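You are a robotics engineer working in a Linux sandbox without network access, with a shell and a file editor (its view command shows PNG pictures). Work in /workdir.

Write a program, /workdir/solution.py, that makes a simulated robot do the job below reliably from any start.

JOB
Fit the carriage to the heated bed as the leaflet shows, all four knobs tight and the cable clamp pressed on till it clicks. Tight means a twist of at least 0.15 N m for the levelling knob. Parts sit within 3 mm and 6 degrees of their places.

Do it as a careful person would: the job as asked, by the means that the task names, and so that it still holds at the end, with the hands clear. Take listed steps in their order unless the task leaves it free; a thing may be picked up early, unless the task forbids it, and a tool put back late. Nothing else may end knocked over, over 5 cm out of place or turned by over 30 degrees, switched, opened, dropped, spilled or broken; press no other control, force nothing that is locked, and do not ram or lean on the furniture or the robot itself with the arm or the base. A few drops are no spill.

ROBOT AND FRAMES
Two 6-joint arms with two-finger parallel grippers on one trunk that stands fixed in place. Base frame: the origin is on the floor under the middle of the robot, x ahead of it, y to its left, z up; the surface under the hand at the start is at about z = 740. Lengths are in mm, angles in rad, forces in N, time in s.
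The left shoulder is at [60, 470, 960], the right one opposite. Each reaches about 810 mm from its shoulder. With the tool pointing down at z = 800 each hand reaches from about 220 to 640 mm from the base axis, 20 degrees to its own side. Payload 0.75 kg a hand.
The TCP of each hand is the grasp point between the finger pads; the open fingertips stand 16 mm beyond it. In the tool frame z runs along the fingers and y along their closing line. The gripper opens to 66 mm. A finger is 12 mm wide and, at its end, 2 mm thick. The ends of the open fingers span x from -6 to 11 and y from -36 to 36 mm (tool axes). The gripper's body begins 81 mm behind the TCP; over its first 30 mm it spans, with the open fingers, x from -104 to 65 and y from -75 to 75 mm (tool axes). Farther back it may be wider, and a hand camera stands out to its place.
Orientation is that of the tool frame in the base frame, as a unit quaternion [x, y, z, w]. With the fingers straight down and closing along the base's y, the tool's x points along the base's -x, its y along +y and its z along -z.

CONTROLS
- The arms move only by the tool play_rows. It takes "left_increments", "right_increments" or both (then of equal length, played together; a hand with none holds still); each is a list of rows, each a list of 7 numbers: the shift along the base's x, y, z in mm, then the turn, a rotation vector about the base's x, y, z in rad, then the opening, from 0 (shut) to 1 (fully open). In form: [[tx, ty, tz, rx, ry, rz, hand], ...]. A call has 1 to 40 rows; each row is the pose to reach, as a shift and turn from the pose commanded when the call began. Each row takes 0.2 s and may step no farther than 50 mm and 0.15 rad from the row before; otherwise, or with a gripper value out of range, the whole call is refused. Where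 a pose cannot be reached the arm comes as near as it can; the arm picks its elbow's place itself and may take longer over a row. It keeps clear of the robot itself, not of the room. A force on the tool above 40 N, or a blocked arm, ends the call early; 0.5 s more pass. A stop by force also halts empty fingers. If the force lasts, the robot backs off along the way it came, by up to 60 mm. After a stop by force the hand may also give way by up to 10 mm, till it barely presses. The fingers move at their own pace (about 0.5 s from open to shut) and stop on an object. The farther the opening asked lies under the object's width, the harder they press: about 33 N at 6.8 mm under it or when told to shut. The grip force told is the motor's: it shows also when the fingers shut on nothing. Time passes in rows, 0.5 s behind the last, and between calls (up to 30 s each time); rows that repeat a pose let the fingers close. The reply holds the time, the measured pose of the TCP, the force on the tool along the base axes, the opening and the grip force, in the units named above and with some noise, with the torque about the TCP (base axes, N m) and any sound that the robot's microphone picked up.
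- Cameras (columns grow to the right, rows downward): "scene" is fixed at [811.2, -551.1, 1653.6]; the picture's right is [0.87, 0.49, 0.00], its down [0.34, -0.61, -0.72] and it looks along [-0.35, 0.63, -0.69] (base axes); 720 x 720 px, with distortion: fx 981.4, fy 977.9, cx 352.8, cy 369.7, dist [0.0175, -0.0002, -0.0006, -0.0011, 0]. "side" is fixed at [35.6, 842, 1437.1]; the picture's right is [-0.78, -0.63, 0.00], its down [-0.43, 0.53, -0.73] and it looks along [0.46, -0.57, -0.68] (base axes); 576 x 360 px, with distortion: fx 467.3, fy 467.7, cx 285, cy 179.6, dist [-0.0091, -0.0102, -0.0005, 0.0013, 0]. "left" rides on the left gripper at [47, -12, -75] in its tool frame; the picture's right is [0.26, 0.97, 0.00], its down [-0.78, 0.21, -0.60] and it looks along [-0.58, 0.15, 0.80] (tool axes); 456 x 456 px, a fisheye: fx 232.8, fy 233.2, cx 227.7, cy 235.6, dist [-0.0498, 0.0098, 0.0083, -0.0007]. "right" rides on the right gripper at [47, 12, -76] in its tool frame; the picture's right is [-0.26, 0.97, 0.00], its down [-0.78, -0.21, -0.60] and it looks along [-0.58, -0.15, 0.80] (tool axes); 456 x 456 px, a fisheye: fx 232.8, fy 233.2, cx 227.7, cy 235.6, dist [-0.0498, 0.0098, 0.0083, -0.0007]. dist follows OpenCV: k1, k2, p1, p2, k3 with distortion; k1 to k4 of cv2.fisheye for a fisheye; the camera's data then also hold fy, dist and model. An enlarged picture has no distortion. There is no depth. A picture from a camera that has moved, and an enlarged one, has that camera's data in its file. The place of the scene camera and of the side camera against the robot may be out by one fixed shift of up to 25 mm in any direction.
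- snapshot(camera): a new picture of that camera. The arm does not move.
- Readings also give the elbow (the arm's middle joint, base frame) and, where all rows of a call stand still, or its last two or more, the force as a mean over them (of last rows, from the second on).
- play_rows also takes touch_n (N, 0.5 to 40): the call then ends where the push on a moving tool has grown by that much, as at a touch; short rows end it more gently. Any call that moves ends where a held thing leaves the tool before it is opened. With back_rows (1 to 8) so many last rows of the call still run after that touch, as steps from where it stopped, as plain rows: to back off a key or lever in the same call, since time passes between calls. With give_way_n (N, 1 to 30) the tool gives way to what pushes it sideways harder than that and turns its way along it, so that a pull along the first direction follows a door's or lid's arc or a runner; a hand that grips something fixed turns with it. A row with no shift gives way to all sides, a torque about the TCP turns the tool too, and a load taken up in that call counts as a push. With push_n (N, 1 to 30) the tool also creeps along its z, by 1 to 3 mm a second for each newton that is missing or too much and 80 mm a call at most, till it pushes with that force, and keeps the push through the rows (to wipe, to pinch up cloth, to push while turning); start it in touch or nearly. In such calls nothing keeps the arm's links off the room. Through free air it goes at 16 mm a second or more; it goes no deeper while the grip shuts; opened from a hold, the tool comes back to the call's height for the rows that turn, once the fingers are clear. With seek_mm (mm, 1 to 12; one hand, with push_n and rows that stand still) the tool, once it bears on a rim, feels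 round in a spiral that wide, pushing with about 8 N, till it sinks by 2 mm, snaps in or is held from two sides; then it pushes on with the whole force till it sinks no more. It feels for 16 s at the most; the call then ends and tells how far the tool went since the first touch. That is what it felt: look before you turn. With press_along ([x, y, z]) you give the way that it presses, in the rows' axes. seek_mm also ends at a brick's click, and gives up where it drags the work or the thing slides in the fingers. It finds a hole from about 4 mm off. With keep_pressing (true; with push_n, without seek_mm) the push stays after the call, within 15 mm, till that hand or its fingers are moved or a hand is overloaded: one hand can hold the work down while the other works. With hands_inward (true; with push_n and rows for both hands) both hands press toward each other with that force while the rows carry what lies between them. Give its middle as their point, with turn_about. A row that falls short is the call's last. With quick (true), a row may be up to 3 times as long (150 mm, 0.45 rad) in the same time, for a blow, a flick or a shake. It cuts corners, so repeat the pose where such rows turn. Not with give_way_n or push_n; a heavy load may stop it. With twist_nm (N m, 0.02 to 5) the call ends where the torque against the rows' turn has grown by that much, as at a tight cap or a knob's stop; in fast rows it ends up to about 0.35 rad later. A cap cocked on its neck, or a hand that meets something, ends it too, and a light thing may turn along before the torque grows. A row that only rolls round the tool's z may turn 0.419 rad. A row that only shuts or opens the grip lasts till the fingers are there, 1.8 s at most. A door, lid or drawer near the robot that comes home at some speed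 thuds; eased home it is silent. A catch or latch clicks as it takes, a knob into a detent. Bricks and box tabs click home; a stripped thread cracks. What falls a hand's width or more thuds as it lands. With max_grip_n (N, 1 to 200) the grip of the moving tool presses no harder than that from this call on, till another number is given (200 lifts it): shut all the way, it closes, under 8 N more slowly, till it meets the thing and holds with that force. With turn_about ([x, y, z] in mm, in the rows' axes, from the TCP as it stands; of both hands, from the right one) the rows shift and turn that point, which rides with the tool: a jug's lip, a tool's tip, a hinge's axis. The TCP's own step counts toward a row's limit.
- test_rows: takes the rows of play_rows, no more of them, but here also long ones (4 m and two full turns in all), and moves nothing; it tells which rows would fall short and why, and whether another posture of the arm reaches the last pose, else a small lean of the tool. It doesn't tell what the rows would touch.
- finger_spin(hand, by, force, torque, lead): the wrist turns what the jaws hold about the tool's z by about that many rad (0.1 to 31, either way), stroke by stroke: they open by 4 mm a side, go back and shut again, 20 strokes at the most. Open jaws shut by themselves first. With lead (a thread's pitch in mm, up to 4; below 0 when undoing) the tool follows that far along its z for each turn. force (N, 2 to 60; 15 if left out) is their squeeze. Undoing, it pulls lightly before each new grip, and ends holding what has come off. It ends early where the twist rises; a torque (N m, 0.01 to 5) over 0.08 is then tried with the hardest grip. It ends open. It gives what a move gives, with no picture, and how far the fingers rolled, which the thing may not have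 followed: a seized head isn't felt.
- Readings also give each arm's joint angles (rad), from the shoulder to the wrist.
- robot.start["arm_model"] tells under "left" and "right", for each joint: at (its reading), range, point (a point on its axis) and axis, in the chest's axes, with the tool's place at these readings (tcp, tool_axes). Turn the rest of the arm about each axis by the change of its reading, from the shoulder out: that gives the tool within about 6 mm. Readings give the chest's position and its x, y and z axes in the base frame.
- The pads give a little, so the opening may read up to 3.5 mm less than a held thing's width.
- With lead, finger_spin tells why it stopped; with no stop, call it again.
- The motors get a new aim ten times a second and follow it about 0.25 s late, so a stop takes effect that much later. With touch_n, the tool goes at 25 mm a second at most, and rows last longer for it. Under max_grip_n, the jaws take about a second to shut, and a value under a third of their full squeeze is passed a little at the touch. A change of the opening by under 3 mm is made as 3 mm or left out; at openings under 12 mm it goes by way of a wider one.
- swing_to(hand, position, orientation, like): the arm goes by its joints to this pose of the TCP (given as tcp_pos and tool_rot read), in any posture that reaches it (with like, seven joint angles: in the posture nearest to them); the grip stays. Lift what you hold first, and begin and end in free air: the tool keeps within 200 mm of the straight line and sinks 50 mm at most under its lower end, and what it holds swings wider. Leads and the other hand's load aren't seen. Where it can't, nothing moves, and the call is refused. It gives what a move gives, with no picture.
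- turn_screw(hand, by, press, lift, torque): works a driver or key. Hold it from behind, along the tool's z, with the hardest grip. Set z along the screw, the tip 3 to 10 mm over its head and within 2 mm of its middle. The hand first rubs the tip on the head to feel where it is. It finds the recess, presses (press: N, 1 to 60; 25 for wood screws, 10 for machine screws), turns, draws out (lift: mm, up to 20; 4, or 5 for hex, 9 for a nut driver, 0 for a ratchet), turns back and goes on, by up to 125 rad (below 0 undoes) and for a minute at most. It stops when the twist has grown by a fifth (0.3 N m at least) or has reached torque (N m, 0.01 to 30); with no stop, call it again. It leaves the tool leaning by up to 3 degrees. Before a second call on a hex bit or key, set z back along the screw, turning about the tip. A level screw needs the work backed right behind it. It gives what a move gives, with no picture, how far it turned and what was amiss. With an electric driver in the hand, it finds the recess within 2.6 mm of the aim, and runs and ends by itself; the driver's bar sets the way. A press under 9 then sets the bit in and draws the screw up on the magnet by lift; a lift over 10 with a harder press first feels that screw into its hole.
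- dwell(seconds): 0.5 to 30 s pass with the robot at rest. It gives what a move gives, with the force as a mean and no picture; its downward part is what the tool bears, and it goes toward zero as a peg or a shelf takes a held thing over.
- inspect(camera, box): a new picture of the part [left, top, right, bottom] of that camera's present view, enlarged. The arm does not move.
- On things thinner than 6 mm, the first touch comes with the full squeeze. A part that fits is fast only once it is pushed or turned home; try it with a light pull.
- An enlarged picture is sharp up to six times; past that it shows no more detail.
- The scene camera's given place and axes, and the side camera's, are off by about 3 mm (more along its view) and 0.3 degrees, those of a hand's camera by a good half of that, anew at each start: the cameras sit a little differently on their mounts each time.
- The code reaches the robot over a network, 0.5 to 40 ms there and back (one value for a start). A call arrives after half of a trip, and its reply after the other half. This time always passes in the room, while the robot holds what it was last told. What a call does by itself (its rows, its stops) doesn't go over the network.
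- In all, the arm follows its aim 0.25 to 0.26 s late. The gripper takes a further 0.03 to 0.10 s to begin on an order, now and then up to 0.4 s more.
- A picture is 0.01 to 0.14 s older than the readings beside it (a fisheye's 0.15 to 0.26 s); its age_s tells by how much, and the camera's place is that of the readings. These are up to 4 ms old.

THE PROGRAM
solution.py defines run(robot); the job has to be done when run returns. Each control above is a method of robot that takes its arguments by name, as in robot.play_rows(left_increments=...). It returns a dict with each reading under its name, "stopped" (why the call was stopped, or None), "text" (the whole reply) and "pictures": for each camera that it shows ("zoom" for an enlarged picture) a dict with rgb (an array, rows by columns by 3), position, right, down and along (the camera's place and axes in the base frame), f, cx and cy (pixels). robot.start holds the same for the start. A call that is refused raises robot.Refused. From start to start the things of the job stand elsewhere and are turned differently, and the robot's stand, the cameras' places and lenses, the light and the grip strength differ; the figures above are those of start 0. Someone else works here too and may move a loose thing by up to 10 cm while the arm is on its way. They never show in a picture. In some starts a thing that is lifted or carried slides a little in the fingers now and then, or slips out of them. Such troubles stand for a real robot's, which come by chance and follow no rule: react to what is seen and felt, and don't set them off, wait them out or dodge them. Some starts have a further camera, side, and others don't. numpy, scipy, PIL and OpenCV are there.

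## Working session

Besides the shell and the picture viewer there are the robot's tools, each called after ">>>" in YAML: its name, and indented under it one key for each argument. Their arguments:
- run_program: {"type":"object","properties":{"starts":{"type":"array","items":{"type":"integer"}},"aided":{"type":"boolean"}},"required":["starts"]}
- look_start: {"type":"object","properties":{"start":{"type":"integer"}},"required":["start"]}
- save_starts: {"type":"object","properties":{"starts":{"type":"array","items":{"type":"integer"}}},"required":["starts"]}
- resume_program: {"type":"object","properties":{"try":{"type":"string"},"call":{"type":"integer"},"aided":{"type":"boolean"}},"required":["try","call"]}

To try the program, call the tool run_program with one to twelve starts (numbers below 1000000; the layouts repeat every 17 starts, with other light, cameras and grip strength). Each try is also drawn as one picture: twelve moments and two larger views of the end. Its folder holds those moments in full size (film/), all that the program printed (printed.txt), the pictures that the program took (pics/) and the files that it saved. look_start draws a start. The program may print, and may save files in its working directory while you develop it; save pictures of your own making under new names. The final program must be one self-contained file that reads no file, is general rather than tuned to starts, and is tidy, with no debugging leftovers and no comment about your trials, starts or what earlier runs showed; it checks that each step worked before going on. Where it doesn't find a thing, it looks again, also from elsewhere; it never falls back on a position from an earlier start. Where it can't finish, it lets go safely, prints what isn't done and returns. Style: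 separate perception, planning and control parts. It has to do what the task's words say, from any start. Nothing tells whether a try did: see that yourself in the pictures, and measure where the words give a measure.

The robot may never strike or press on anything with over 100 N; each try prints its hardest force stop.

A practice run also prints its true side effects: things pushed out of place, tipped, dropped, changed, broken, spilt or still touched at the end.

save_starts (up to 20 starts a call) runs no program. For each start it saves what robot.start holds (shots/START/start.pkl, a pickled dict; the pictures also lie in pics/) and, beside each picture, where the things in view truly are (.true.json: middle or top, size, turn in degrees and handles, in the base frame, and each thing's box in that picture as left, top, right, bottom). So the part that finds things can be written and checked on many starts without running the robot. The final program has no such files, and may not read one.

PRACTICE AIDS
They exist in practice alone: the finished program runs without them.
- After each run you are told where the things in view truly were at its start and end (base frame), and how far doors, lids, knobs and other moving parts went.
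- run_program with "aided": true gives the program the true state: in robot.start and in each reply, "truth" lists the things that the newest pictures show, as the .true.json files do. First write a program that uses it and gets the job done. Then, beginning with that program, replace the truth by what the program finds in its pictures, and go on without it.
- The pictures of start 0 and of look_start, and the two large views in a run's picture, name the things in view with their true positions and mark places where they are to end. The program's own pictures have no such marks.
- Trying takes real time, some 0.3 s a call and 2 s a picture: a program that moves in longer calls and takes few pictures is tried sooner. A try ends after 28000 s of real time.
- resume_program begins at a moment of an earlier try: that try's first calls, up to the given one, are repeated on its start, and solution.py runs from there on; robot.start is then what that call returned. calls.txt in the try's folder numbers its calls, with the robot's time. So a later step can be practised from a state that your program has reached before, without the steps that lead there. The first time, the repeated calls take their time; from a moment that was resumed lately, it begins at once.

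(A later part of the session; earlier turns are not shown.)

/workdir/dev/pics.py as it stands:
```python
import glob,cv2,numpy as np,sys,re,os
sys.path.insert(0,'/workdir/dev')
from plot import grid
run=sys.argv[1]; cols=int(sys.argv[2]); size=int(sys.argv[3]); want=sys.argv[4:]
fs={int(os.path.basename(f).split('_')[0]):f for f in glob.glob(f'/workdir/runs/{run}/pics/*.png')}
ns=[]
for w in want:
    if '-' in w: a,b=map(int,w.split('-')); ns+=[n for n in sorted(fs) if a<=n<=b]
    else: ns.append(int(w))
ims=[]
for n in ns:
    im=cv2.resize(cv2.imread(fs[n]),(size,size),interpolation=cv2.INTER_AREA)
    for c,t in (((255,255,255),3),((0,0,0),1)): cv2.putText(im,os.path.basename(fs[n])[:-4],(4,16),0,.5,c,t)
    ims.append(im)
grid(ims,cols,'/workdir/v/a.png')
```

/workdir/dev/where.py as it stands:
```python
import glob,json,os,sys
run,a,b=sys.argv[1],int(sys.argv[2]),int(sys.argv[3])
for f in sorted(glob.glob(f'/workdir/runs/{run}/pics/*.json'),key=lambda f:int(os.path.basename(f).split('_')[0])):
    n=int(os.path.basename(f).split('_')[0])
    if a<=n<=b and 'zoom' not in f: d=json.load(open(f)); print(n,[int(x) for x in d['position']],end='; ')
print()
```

View /workdir/v/a.png

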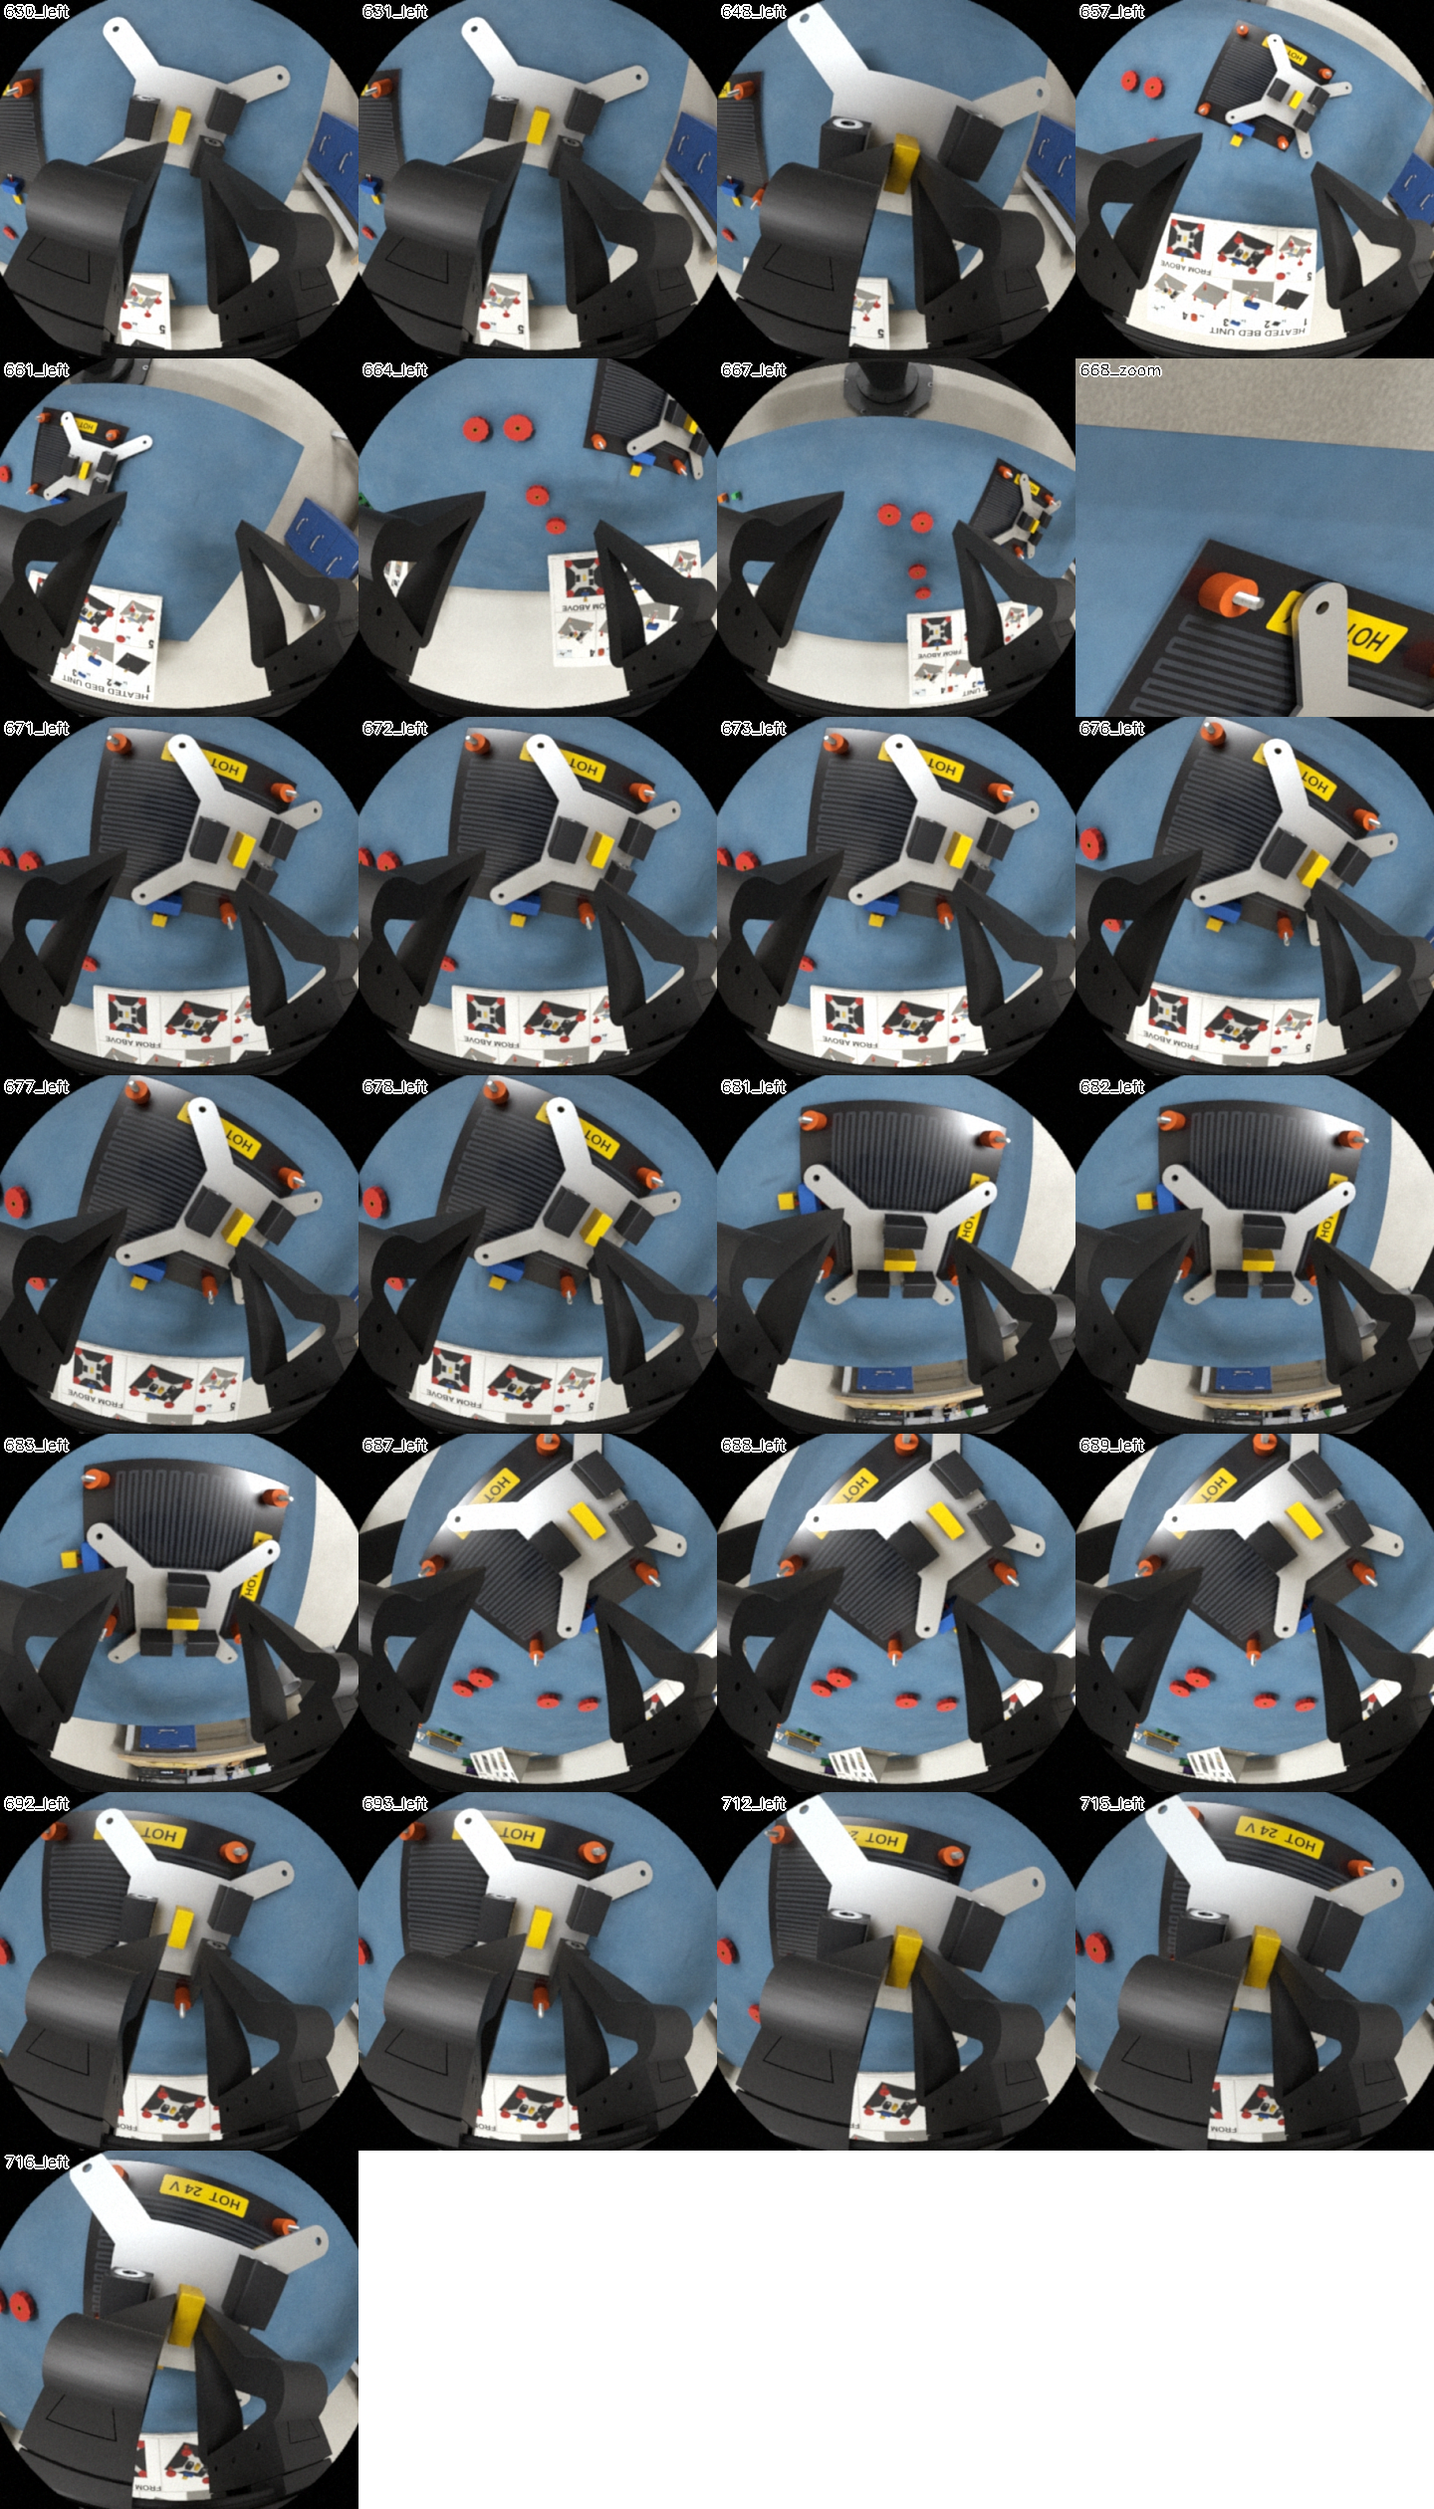

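```bash
cd /workdir && python3 dev/where.py 042_start118 60 400; ls runs/042_start118/pics | grep png | awk -F_ '$1>=100 && $1<=371' | tr '\n' ' '
```

```text
71 [276, 59, 1025]; 77 [296, 81, 977]; 81 [425, 77, 973]; 87 [449, 357, 992]; 93 [280, 259, 1026]; 96 [447, 443, 993]; 100 [430, 43, 886]; 118 [486, 286, 888]; 132 [487, 283, 852]; 137 [497, 283, 894]; 148 [502, 281, 858]; 188 [500, 281, 851]; 195 [502, 279, 895]; 208 [500, 278, 860]; 241 [498, 279, 848]; 249 [505, 280, 897]; 268 [375, 277, 1042]; 272 [317, 473, 1025]; 275 [368, 165, 987]; 278 [275, 58, 1026]; 282 [506, 289, 902]; 285 [444, 437, 890]; 302 [507, 281, 895]; 312 [508, 281, 858]; 338 [505, 283, 842]; 344 [505, 283, 889]; 348 [504, 284, 889]; 366 [503, 286, 890]; 371 [273, 164, 890]; 393 [500, 249, 894]; 400 [501, 250, 880]; 
100_left.png 101_zoom.png 113_zoom.png 117_zoom.png 118_left.png 131_zoom.png 132_left.png 136_zoom.png 137_left.png 147_zoom.png 148_left.png 187_zoom.png 188_left.png 191_zoom.png 194_zoom.png 195_left.png 207_zoom.png 208_left.png 240_zoom.png 241_left.png 244_zoom.png 248_zoom.png 249_left.png 268_left.png 272_left.png 275_left.png 278_left.png 282_left.png 285_left.png 286_zoom.png 298_zoom.png 301_zoom.png 302_left.png 311_zoom.png 312_left.png 337_zoom.png 338_left.png 344_left.png 345_zoom.png 348_left.png 349_zoom.png 366_left.png 367_zoom.png 371_left.png 
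```

```bash
cd /workdir && cat src/70_job.py
```

```text
# =============================================================================
# Control: the job
# =============================================================================

PARKS = {"left": hand([330, 540, 1000]), "right": hand([260, -400, 1020])}
BED_LOOKOUTS = [hand([430, 290, 970]), hand([340, 190, 970]), hand([400, 400, 970], 0.5), hand([330, 300, 990], -0.8)]
# The first three cover the table; the others show what the fingers or another part hid.
LOOKOUTS = [hand([370, 490, 950]), hand([440, 150, 930], -0.4, 0.3), hand([330, 60, 950], -0.2),
            hand([340, 20, 920], -1.2, 0.3), hand([450, 120, 900], 0.9), hand([480, 300, 930], -1.4, 0.2),
            hand([330, 280, 950], 0.2), hand([480, 500, 930], 0.9, 0.2)]
TRIES = 6
HOVER = 10.0
TURNING_OPENING, TURNING_TIPS = 50.0, 6.5
# Twists (N m). The wrist's own friction counts in the second; not much more would spin the bed on the table.
SNUG, TIGHT = 0.12, 0.27


class Job:
    def __init__(self, robot):
        self.left, self.right = Arm(robot, "left"), Arm(robot, "right")
        self.bench = Bench()
        self.fastened = []

    def run(self):
        for arm in (self.right, self.left):
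            arm.relax()
        for step in STEPS:
            self.insist(step)

    def insist(self, step):
        """Do a step; after a mishap, get ready anew and try again."""
        for attempt in range(TRIES):
            try:
                if attempt or not self.left.calibrated:
                    self.get_ready()
                return self.carry_out(step, attempt > 0)
            except Trouble as trouble:
                print(f"{step.kind.name}: {trouble}")
        raise Trouble(f"the {step.kind.name} could not be fitted")

    def get_ready(self):
        """Empty the hands, and look the table over."""
        self.withdraw()
        self.find_bed()
        if not self.left.calibrated:
            self.calibrate(self.left)
        self.survey()

    def withdraw(self):
        for arm in (self.right, self.left):
            if arm.load is not None and self.holds(arm):
                self.put_down(arm)
            elif arm.opening == 0:
                self.release(arm)
        self.travel(self.right, PARKS["right"])

    def undone(self):
        return ([f"{step.kind.name} not fitted" for step in STEPS if step not in self.bench.fitted]
                + [f"{step.kind.name} not fastened" for step in self.bench.fitted
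                   if step.kind in FASTENERS and step not in self.fastened])

    # Looking

    def look_from(self, lookout):
        self.left.opening = FULL_OPENING
        self.travel(self.left, lookout)
        return self.left.look()

    def find_bed(self):
        arm = self.left
        for lookout in BED_LOOKOUTS:
            view = self.look_from(lookout)
            if arm.calibrated and self.refit_bed(view):
                return
            fit = find_bed(view, self.bench.bed_edges, 0.01 if arm.calibrated else 0.08)
            if fit:
                self.bench.bed = fit.pose
                return
        raise Trouble("the bed is not to be seen")

    def refit_bed(self, view, held=()):
        """Follow the bed, which slides easily. Tells whether it was seen."""
        bench = self.bench
        view = view.past(held)
        for doubt in (3, 10):
            fit = fit_bed(view, bench.bed_edges, levelled(bench.bed), doubt, 0.01)
            fit = fit_bed(view, bench.bed_edges, fit.pose, 1.5, 0.01)
            # Glare and shade hide some edges, so fewer have to agree if even the wide search finds it unmoved.
            unmoved = doubt > 3 and length(fit.pose[:2, 3] - bench.bed[:2, 3]) < 2.5
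            if good(fit, 0.45 if unmoved else 0.6, 50):
                bench.bed = fit.pose
                return True
        return False

    def sight_bed(self, arm, bed):
        """The bed as an arm with unknown errors sees it, from afar in an enlargement; or None."""
        view, model = arm.look(), self.bench.bed_edges
        fit = fit_known_bed(view, model, bed)
        if not good(fit, 0.7, 100):
            fit = find_bed(view, model, 0.08)
        if fit and length(fit.pose[:3, 3] - view.pose[:3, 3]) > 260:
            close = arm.look_closely(apply(fit.pose, STUDS))
            fit = fit_bed(close, model, fit_bed(close, model, fit.pose, 6, 0.05).pose, 2, 0.05)
        return Sight(arm.joints, inverse(view.pose) @ fit.pose, fit.spread) if good(fit, 0.5, 120) else None

    def calibrate(self, arm):
        """Learn the arm's errors from sights of the bed. The left arm's frame is the one that counts."""
        bed, sights, misfits = self.bench.bed, [], []
        for target in plan_sights(arm, arm.look(), bed, 10):
            self.travel(arm, target)
            sight = self.sight_bed(arm, bed)
            if sight:
                sights.append(sight)
                bed, misfits = arm.calibration.adjust(sights, bed)
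        sights = [sight for sight, misfit in zip(sights, misfits) if misfit < 7]
        if len(sights) < (5 if arm is self.left else 3):
            raise Trouble(f"the {arm.side} arm sees too little of the bed")
        bed, _ = arm.calibration.adjust(sights, bed)
        arm.calibrated = True
        if arm is self.left:
            self.bench.bed = bed
        else:
            arm.calibration.base = levelled(self.bench.bed) @ inverse(levelled(bed))

    def survey(self):
        """Look the table over till the leaflet and all the parts still needed are known."""
        arm, bench, views = self.left, self.bench, []
        needed = [step.kind for step in STEPS if step not in bench.fitted]
        for lookout in LOOKOUTS:
            views.append(self.look_from(lookout))
            bench.leaflet = find_leaflet(views) or bench.leaflet
            self.notice(arm, views[-1])
            if len(views) >= 3 and bench.leaflet and all(len(bench.spares(k)) >= needed.count(k) for k in needed):
                return

    def notice(self, arm, view):
        """Bring the loose parts up to date with a view."""
        bench, colours = self.bench, colour_masks(view.rgb)
        view = view.past(bench.on_bed() + bench.leaflet)
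        bench.loose = [part for part in bench.loose if part.kind is CARRIAGE or not shows_gone(view, colours, part)]
        for rough in sighted_parts(view, colours):
            doubt = 5 + length(rough.place - view.pose[:3, 3]) / 40
            if all(length(part.place - rough.place) > doubt + (part.kind is not rough.kind) * part.kind.radius / 2
                   for part in bench.loose if part.kind is not CARRIAGE):
                fit = fit_standing(arm.look_closely(rough.points), rough.kind, rough.pose, 8)
                if good(fit):
                    self.record(Part(rough.kind, fit.pose))
        if not bench.spares(CARRIAGE) and all(step.kind is not CARRIAGE for step in bench.fitted):
            fits = find_carriage(view, colours, [0], 0.01), find_carriage(view, colours, [0, 12, 24, 36], 0.15)
            fit = fits[0] if good(fits[0], 0.8) else best_fit(filter(None, fits))
            if fit:
                self.record(Part(CARRIAGE, fit.pose))

    def record(self, seen):
        for part in self.bench.spares(seen.kind):
            if length(part.place - seen.place) < seen.kind.radius + 7:
                part.pose = seen.pose
                return
        self.bench.loose.append(seen)

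    @staticmethod
    def look_at(arm, part, fingers=True):
        return arm.look() if part.kind is CARRIAGE else arm.look_closely(part.points, fingers)

    def measure(self, arm, part, doubt):
        """Place a standing part exactly. Tells whether it is there."""
        for _ in range(2):
            fit = fit_standing(self.look_at(arm, part), part.kind, part.pose, doubt)
            if not good(fit):
                return False
            shift, part.pose = fit.pose[:3, 3] - part.place, fit.pose
            if length(shift) < 7:
                break
        return True

    def measure_load(self, arm, share=0.4):
        """See how the load lies in the fingers now. Tells whether that could be made out."""
        if not self.holds(arm):
            raise Trouble("it is no longer in the fingers")
        fit = fit_held(self.look_at(arm, arm.held, fingers=False), arm.load.kind, arm.held.pose)
        if good(fit, share, 20):
            arm.load.pose = inverse(arm.tool) @ fit.pose
        return good(fit, share, 20)

    def see_on(self, step):
        """The part of a step, if it shows on its pins or studs, however high, from any of a few sides."""
        arm, bench = self.left, self.bench
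        lifts = np.arange(3 * (step.kind is KNOB), step.tip - step.seat[2] - 4, 8)
        for attempt, yaw in enumerate((hand_yaw(arm.tool), 0.0, 1.2, -1.2)):
            tool = gripping(bench.seated(step), yaw)
            if attempt or length(tool[:2, 3] - arm.tool[:2, 3]) > 25:
                if not reaches(arm, tool, spare=0):
                    continue
                arm.opening = FULL_OPENING
                self.travel(arm, shifted(cruising(tool), 10 * UP))
            view = arm.look()
            self.refit_bed(view, bench.seated(step).bodies)
            parts = [Part(step.kind, shifted(bench.seated(step).pose, lift * UP)) for lift in lifts]
            if step.kind is not CARRIAGE and all(shows_gone(view, colour_masks(view.rgb), part) for part in parts):
                break
            for part in parts:
                if self.measure(arm, part, 5) and length(bench.offset(part, step)[:2]) < 2.5:
                    return part
        return None

    def see_seated(self, step):
        """The part of a step, if it is down on its seat. One that is stuck higher up counts as loose."""
        bench, part = self.bench, self.see_on(step)
        if part is None:
            return None
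        bench.loose = [other for other in bench.loose if length(other.place - part.place) > 10]
        if bench.offset(part, step)[2] < (9 if step.kind is KNOB else 4.5):
            return part
        bench.loose.append(part)
        return None

    # Handling

    def travel(self, arm, target):
        for waypoint in plan_route(arm, target, arm.load, self.bench):
            arm.move(waypoint)

    @staticmethod
    def holds(arm):
        return arm.grasp.width - 6 < arm.width < arm.grasp.width + 4

    @staticmethod
    def close_on(arm, grasp, squeeze=200, within=0.9):
        """Come down round a thing from above and grip it."""
        over = shifted(grasp.tool, 22 * UP)
        if arm.tool[2, 3] > over[2, 3]:
            arm.move(over, 70)
        arm.settle(grasp.tool, across=within, upright=within)
        arm.grasp = grasp
        arm.set_opening(0, max_grip_n=squeeze)
        if not Job.holds(arm):
            raise Trouble("the fingers did not take it")

    def release(self, arm):
        arm.relax()
        arm.set_opening(arm.grasp.opening)
        arm.load = None
        self.travel(arm, cruising(arm.tool))

    def pick(self, arm, part, plan):
        """Take a part, measured afresh from above it; `plan` gives the grasp. Tells whether it was still to be had."""
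        grasp = plan()
        for _ in range(4):
            arm.opening = grasp.opening
            self.travel(arm, cruising(grasp.tool))
            view = arm.look()
            self.notice(arm, view)
            if part not in self.bench.loose or not self.measure(arm, part, 8):
                self.bench.loose = [other for other in self.bench.loose if other is not part]
                return False
            looked_from, grasp = grasp.tool, plan()
            if grasp is None:
                return False
            change = difference(grasp.tool, looked_from)
            if length(change[:3]) < 12 and length(change[3:]) < 0.3:
                break
        arm.opening = grasp.opening
        self.travel(arm, cruising(grasp.tool))
        self.close_on(arm, grasp, part.kind.squeeze)
        if part.kind is SPACER:
            part.pose = pose(part.place, about_z(hand_yaw(arm.tool)))
        self.bench.loose.remove(part)
        arm.load = Part(part.kind, inverse(arm.tool) @ part.pose)
        arm.load.pose[1, 3] = 0
        self.travel(arm, cruising(arm.tool, arm.load))
        self.measure_load(arm)
        return True

    def put_down(self, arm):
        spot = plan_spot(arm, self.left, arm.load, arm.grasp.opening, self.bench)
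        if spot is None:
            raise Trouble("there is no room to put it down")
        self.travel(arm, shifted(spot @ inverse(arm.load.pose), HOVER * UP))
        arm.lower(shifted(spot, -0.5 * UP))
        self.bench.loose.append(Part(arm.load.kind, levelled(arm.held.pose)))
        self.release(arm)

    def bring_near(self, part):
        """Move a part to where the left hand takes it from straight above, with the arm that reaches it better."""
        def best_grasp(arm):
            return next(iter(plan_grasps(arm, part, self.bench, 0.7)), None)

        grasps = {arm: best_grasp(arm) for arm in (self.left, self.right)}
        tilts = {arm: grasp.tilt + 0.15 * (arm is self.right) for arm, grasp in grasps.items() if grasp}
        if not tilts:
            raise Trouble("neither hand gets at it")
        arm = min(tilts, key=tilts.get)
        if arm is self.right:
            self.travel(self.left, PARKS["left"])
            if not arm.calibrated:
                self.calibrate(arm)
            if best_grasp(arm) is None:
                raise Trouble("the right hand does not get at it")
        if self.pick(arm, part, lambda: best_grasp(arm)):
            self.put_down(arm)
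        self.travel(self.right, PARKS["right"])

    def fetch(self, step):
        """Take in the left hand the suitable part that is nearest to the step's seat."""
        arm, bench = self.left, self.bench
        for _ in range(8):
            if not bench.spares(step.kind):
                self.survey()
            spares = sorted(bench.spares(step.kind), key=lambda part: length(bench.offset(part, step)))
            if not spares:
                raise Trouble("none is to be seen")
            part = next((part for part in spares if plan_fetch(arm, part, step, bench)), None)
            if part is None:
                self.bring_near(spares[0])
            elif self.pick(arm, part, lambda: plan_fetch(arm, part, step, bench)):
                return
        raise Trouble("there is no way to grip it")

    # The steps

    def carry_out(self, step, again):
        if step not in self.bench.fitted:
            self.fit(step, again)
        if step.kind in FASTENERS:
            (self.click if step.kind is CLAMP else self.tighten)(step)
            self.fastened.append(step)

    def fit(self, step, again):
        if not (again and self.see_seated(step)):
            self.fetch(step)
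            self.land(step)
            self.release(self.left)
            if not self.see_seated(step):
                raise Trouble("it did not stay on")
        self.bench.fitted.append(step)

    def land(self, step):
        """Lower the load over its pins or studs; go up and aim again if it does not go down on them."""
        arm, bench, rise = self.left, self.bench, step.tip - step.seat[2]
        misjudged = np.zeros(3)

        def entry():
            return shifted(bench.bed @ shifted(seat, rise * UP), misjudged)

        def look(share=0.4):
            if not self.measure_load(arm, share):
                raise Trouble("it lies askew in the fingers")
            if not self.refit_bed(arm.look(), arm.held.bodies):
                raise Trouble("the bed is not where it was seen")

        for _ in range(8):
            seat = plan_seat(arm, arm.load, arm.grasp.opening, step, bench)
            if seat is None:
                raise Trouble("it cannot be fitted as it is held")
            self.travel(arm, cruising(arm.above(entry(), HOVER), arm.load))
            look()
            arm.settle(arm.above(entry(), HOVER), across=2.0, upright=2.0, turn=0.02)
            look()
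            error = difference(arm.above(entry(), HOVER), arm.tool)
            if length(error[:2]) > 4 or length(error[3:]) > 0.04 or error[2] > HOVER - 4:
                continue
            if arm.thread(entry(), 4.0) and step.kind is not KNOB:
                arm.lower(bench.bed @ shifted(seat, LET_GO * UP), 2.4 if rise > 12 else PACE)
            look(share=0.2)
            error = difference(entry(), arm.held.pose)
            if error[2] > (2.5 if step.kind in FASTENERS else rise - 7) and length(error[:2]) < 5.5:
                return
            if error[2] < 2.5:
                # The height at which it met the tip tells how far its distance from the camera was misjudged.
                sight = arm.held.place - arm.camera[:3, 3]
                misjudged = sight / sight[2] * np.clip(misjudged[2] - error[2], -2, 2)
            self.travel(arm, cruising(arm.tool, arm.load))
            self.measure_load(arm)
        raise Trouble("it does not go on")

    def revisit(self, step):
        """Look at a fitted part from straight above, turning the hand only if it cannot stand there otherwise."""
        arm, seated = self.left, self.bench.seated(step)
        tool = gripping(seated, hand_yaw(arm.tool))
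        self.travel(arm, cruising(tool if reaches(arm, tool, spare=0) else gripping(seated, 0.0)))
        part = self.see_seated(step)
        if part is None:
            self.bench.fitted.remove(step)
            raise Trouble("it is no longer on")
        return part

    def click(self, step):
        """Press on the clamp with the shut fingers, harder and harder, till it is heard to snap in."""
        arm = self.left
        if arm.snapped:
            return
        clamp = self.revisit(step)
        top = shifted(gripping(clamp, hand_yaw(arm.tool), tips=CLAMP.height), 3 * UP)
        arm.set_opening(0)
        arm.move(shifted(top, 12 * UP), 70)
        arm.settle(top, across=1.5)
        for force in (1, 2, 4, 8, 12, 16, 20, 24, 27, 30, 32):
            arm.press(force)
            if arm.snapped or arm.reply["stopped"]:
                break
        arm.relax()
        self.travel(arm, cruising(arm.tool))
        arm.set_opening(FULL_OPENING)
        self.revisit(step)
        if not arm.snapped:
            raise Trouble("it did not click")

    def tighten(self, step):
        """Run a knob down stroke by stroke, centring on it afresh each time, and wind it tight once it resists."""
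        arm, bench = self.left, self.bench
        arm.opening = TURNING_OPENING
        knob = self.revisit(step)
        arm.opening = TURNING_OPENING
        stroke = plan_stroke(arm, knob, arm.opening, TURNING_TIPS, bench.bodies(but=step))
        if stroke is None:
            raise Trouble("there is no room to turn it")
        self.travel(arm, cruising(gripping(knob, hand_yaw(arm.tool))))
        seat = bench.seated(step).place[2]
        for _ in range(int(60 / (stroke[1] - stroke[0])) + 3):
            if arm.joints[5] < stroke[0] + 1.2:
                arm.roll(stroke[1])
            tool = gripping(knob, hand_yaw(arm.tool), tips=TURNING_TIPS)
            self.close_on(arm, Grasp(tool, TURNING_OPENING, 2 * KNOB_RADIUS, 0.0), within=1.4)
            resisted = not arm.roll(stroke[0], 0.4 if knob.place[2] > seat + 3 else 0.2, twist_nm=SNUG)
            twist = arm.wind(TIGHT, max(stroke[0] - 0.1, arm.joints[5] - 0.6)) if resisted else 0.0
            arm.set_opening(TURNING_OPENING)
            if not self.measure(arm, knob, 4):
                raise Trouble("it is not where it was turned")
            if twist > 0.9 * TIGHT and knob.place[2] < seat + 3:
                return self.travel(arm, cruising(arm.tool))
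        raise Trouble("it does not get tight")


def run(robot):
    job = Job(robot)
    for action in (job.run, job.withdraw, lambda: job.travel(job.left, PARKS["left"])):
        try:
            action()
        except (Trouble, robot.Refused) as trouble:
            print(f"Stopped: {trouble}")
    print("Not done: " + ", ".join(job.undone()) if job.undone() else "The carriage is fitted.")
```

```bash
cd /workdir && python3 dev/pics.py 042_start118 4 360 118 131 132 137 148 187 188 195 208 240 241 249 282 302 312 338 344 348 366 367
```

```text
(no output)
```

View /workdir/v/a.png

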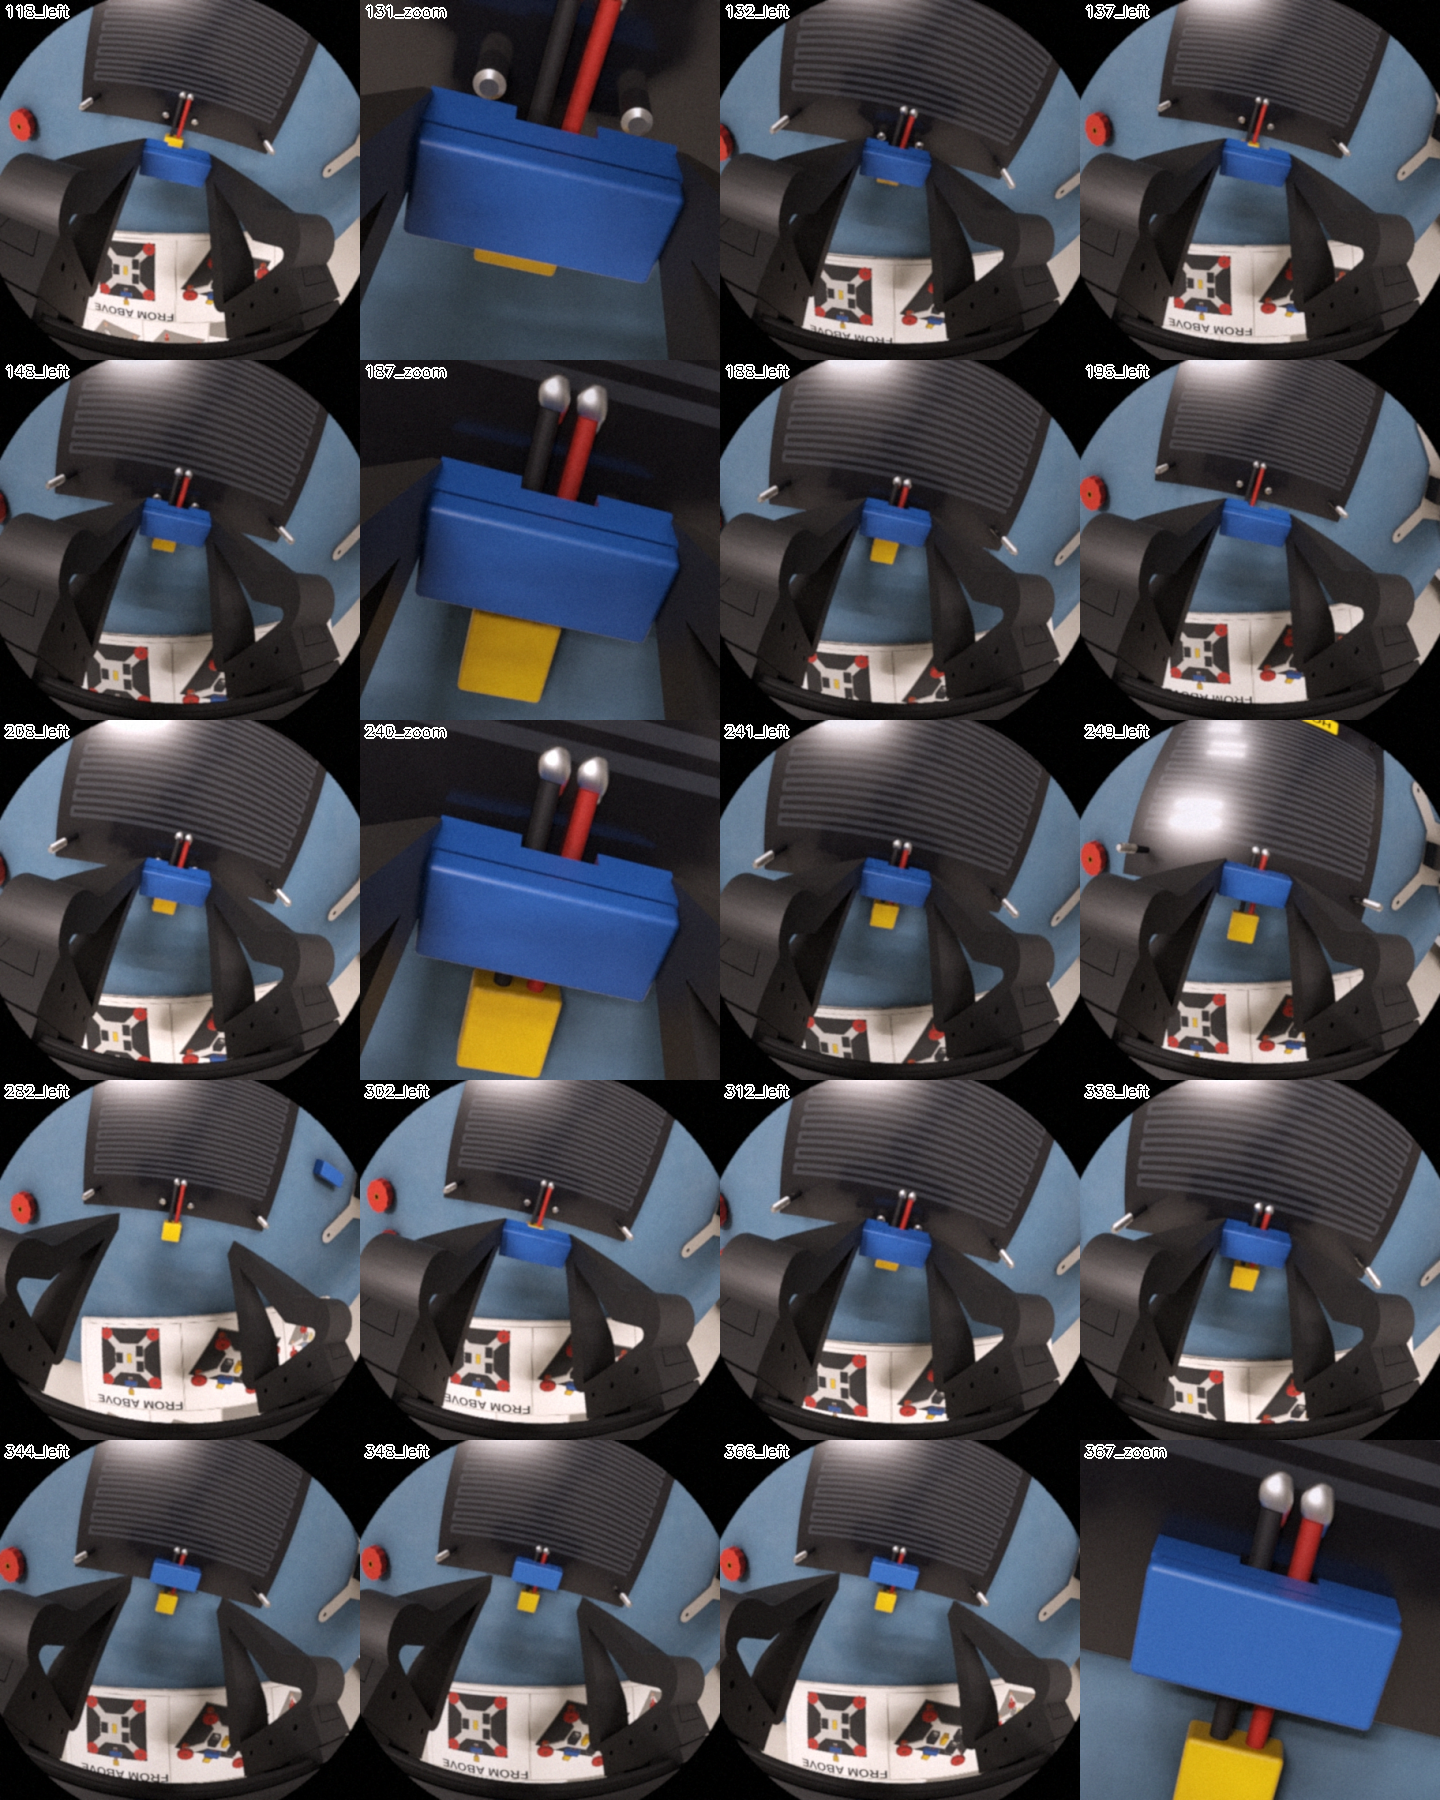

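```bash
cd /workdir; ls dev; cat dev/opt.py; cat build.sh
```

```text
base.py
bedfit.pkl
common.py
d1.pkl
d10.pkl
d11.pkl
d4.pkl
d7.pkl
d9.pkl
e1.py
e10.py
e11.py
e12.py
e13.py
e14.py
e15.py
e16.py
e17.py
e18.py
e19.py
e2.py
e3.py
e4.py
e5.py
e6.py
e7.py
e8.py
e9.py
edit.py
fit.py
fit2.py
hooks.py
hooks_rec.py
hooks_vis.py
load.py
m_011_start16.pkl
m_011_start3.pkl
mk_drop.sh
opt.py
opt2.py
pics.py
plot.py
rect.py
src_v1
t1.py
t10.py
t11.py
t12.py
t13.py
t14.py
t15.py
t16.py
t17.py
t18.py
t19.py
t2.py
t20.py
t21.py
t22.py
t23.py
t24.py
t25.py
t26.py
t27.py
t28.py
t29.py
t3.py
t30.py
t31.py
t32.py
t33.py
t34.py
t35.py
t36.py
t37.py
t38.py
t39.py
t4.py
t40.py
t41.py
t42.py
t43.py
t44.py
t45.py
t46.py
t47.py
t48.py
t49.py
t5.py
t50.py
t51.py
t52.py
t53.py
t6.py
t60.py
t61.py
t62.py
t63.py
t64.py
t65.py
t66.py
t7.py
t8.py
t9.py
versions
where.py
x_common.py
x_drop.py
x_twist.py
MAX_TROUBLE=8; MAX_CLOCK=3200
#!/bin/sh
# build.sh            -> final solution;  build.sh a.py b.py -> with dev files appended
cd /workdir && cat src/*.py "$@" > solution.py && python3 -m py_compile solution.py && rm -rf __pycache__ && wc -l solution.py
```

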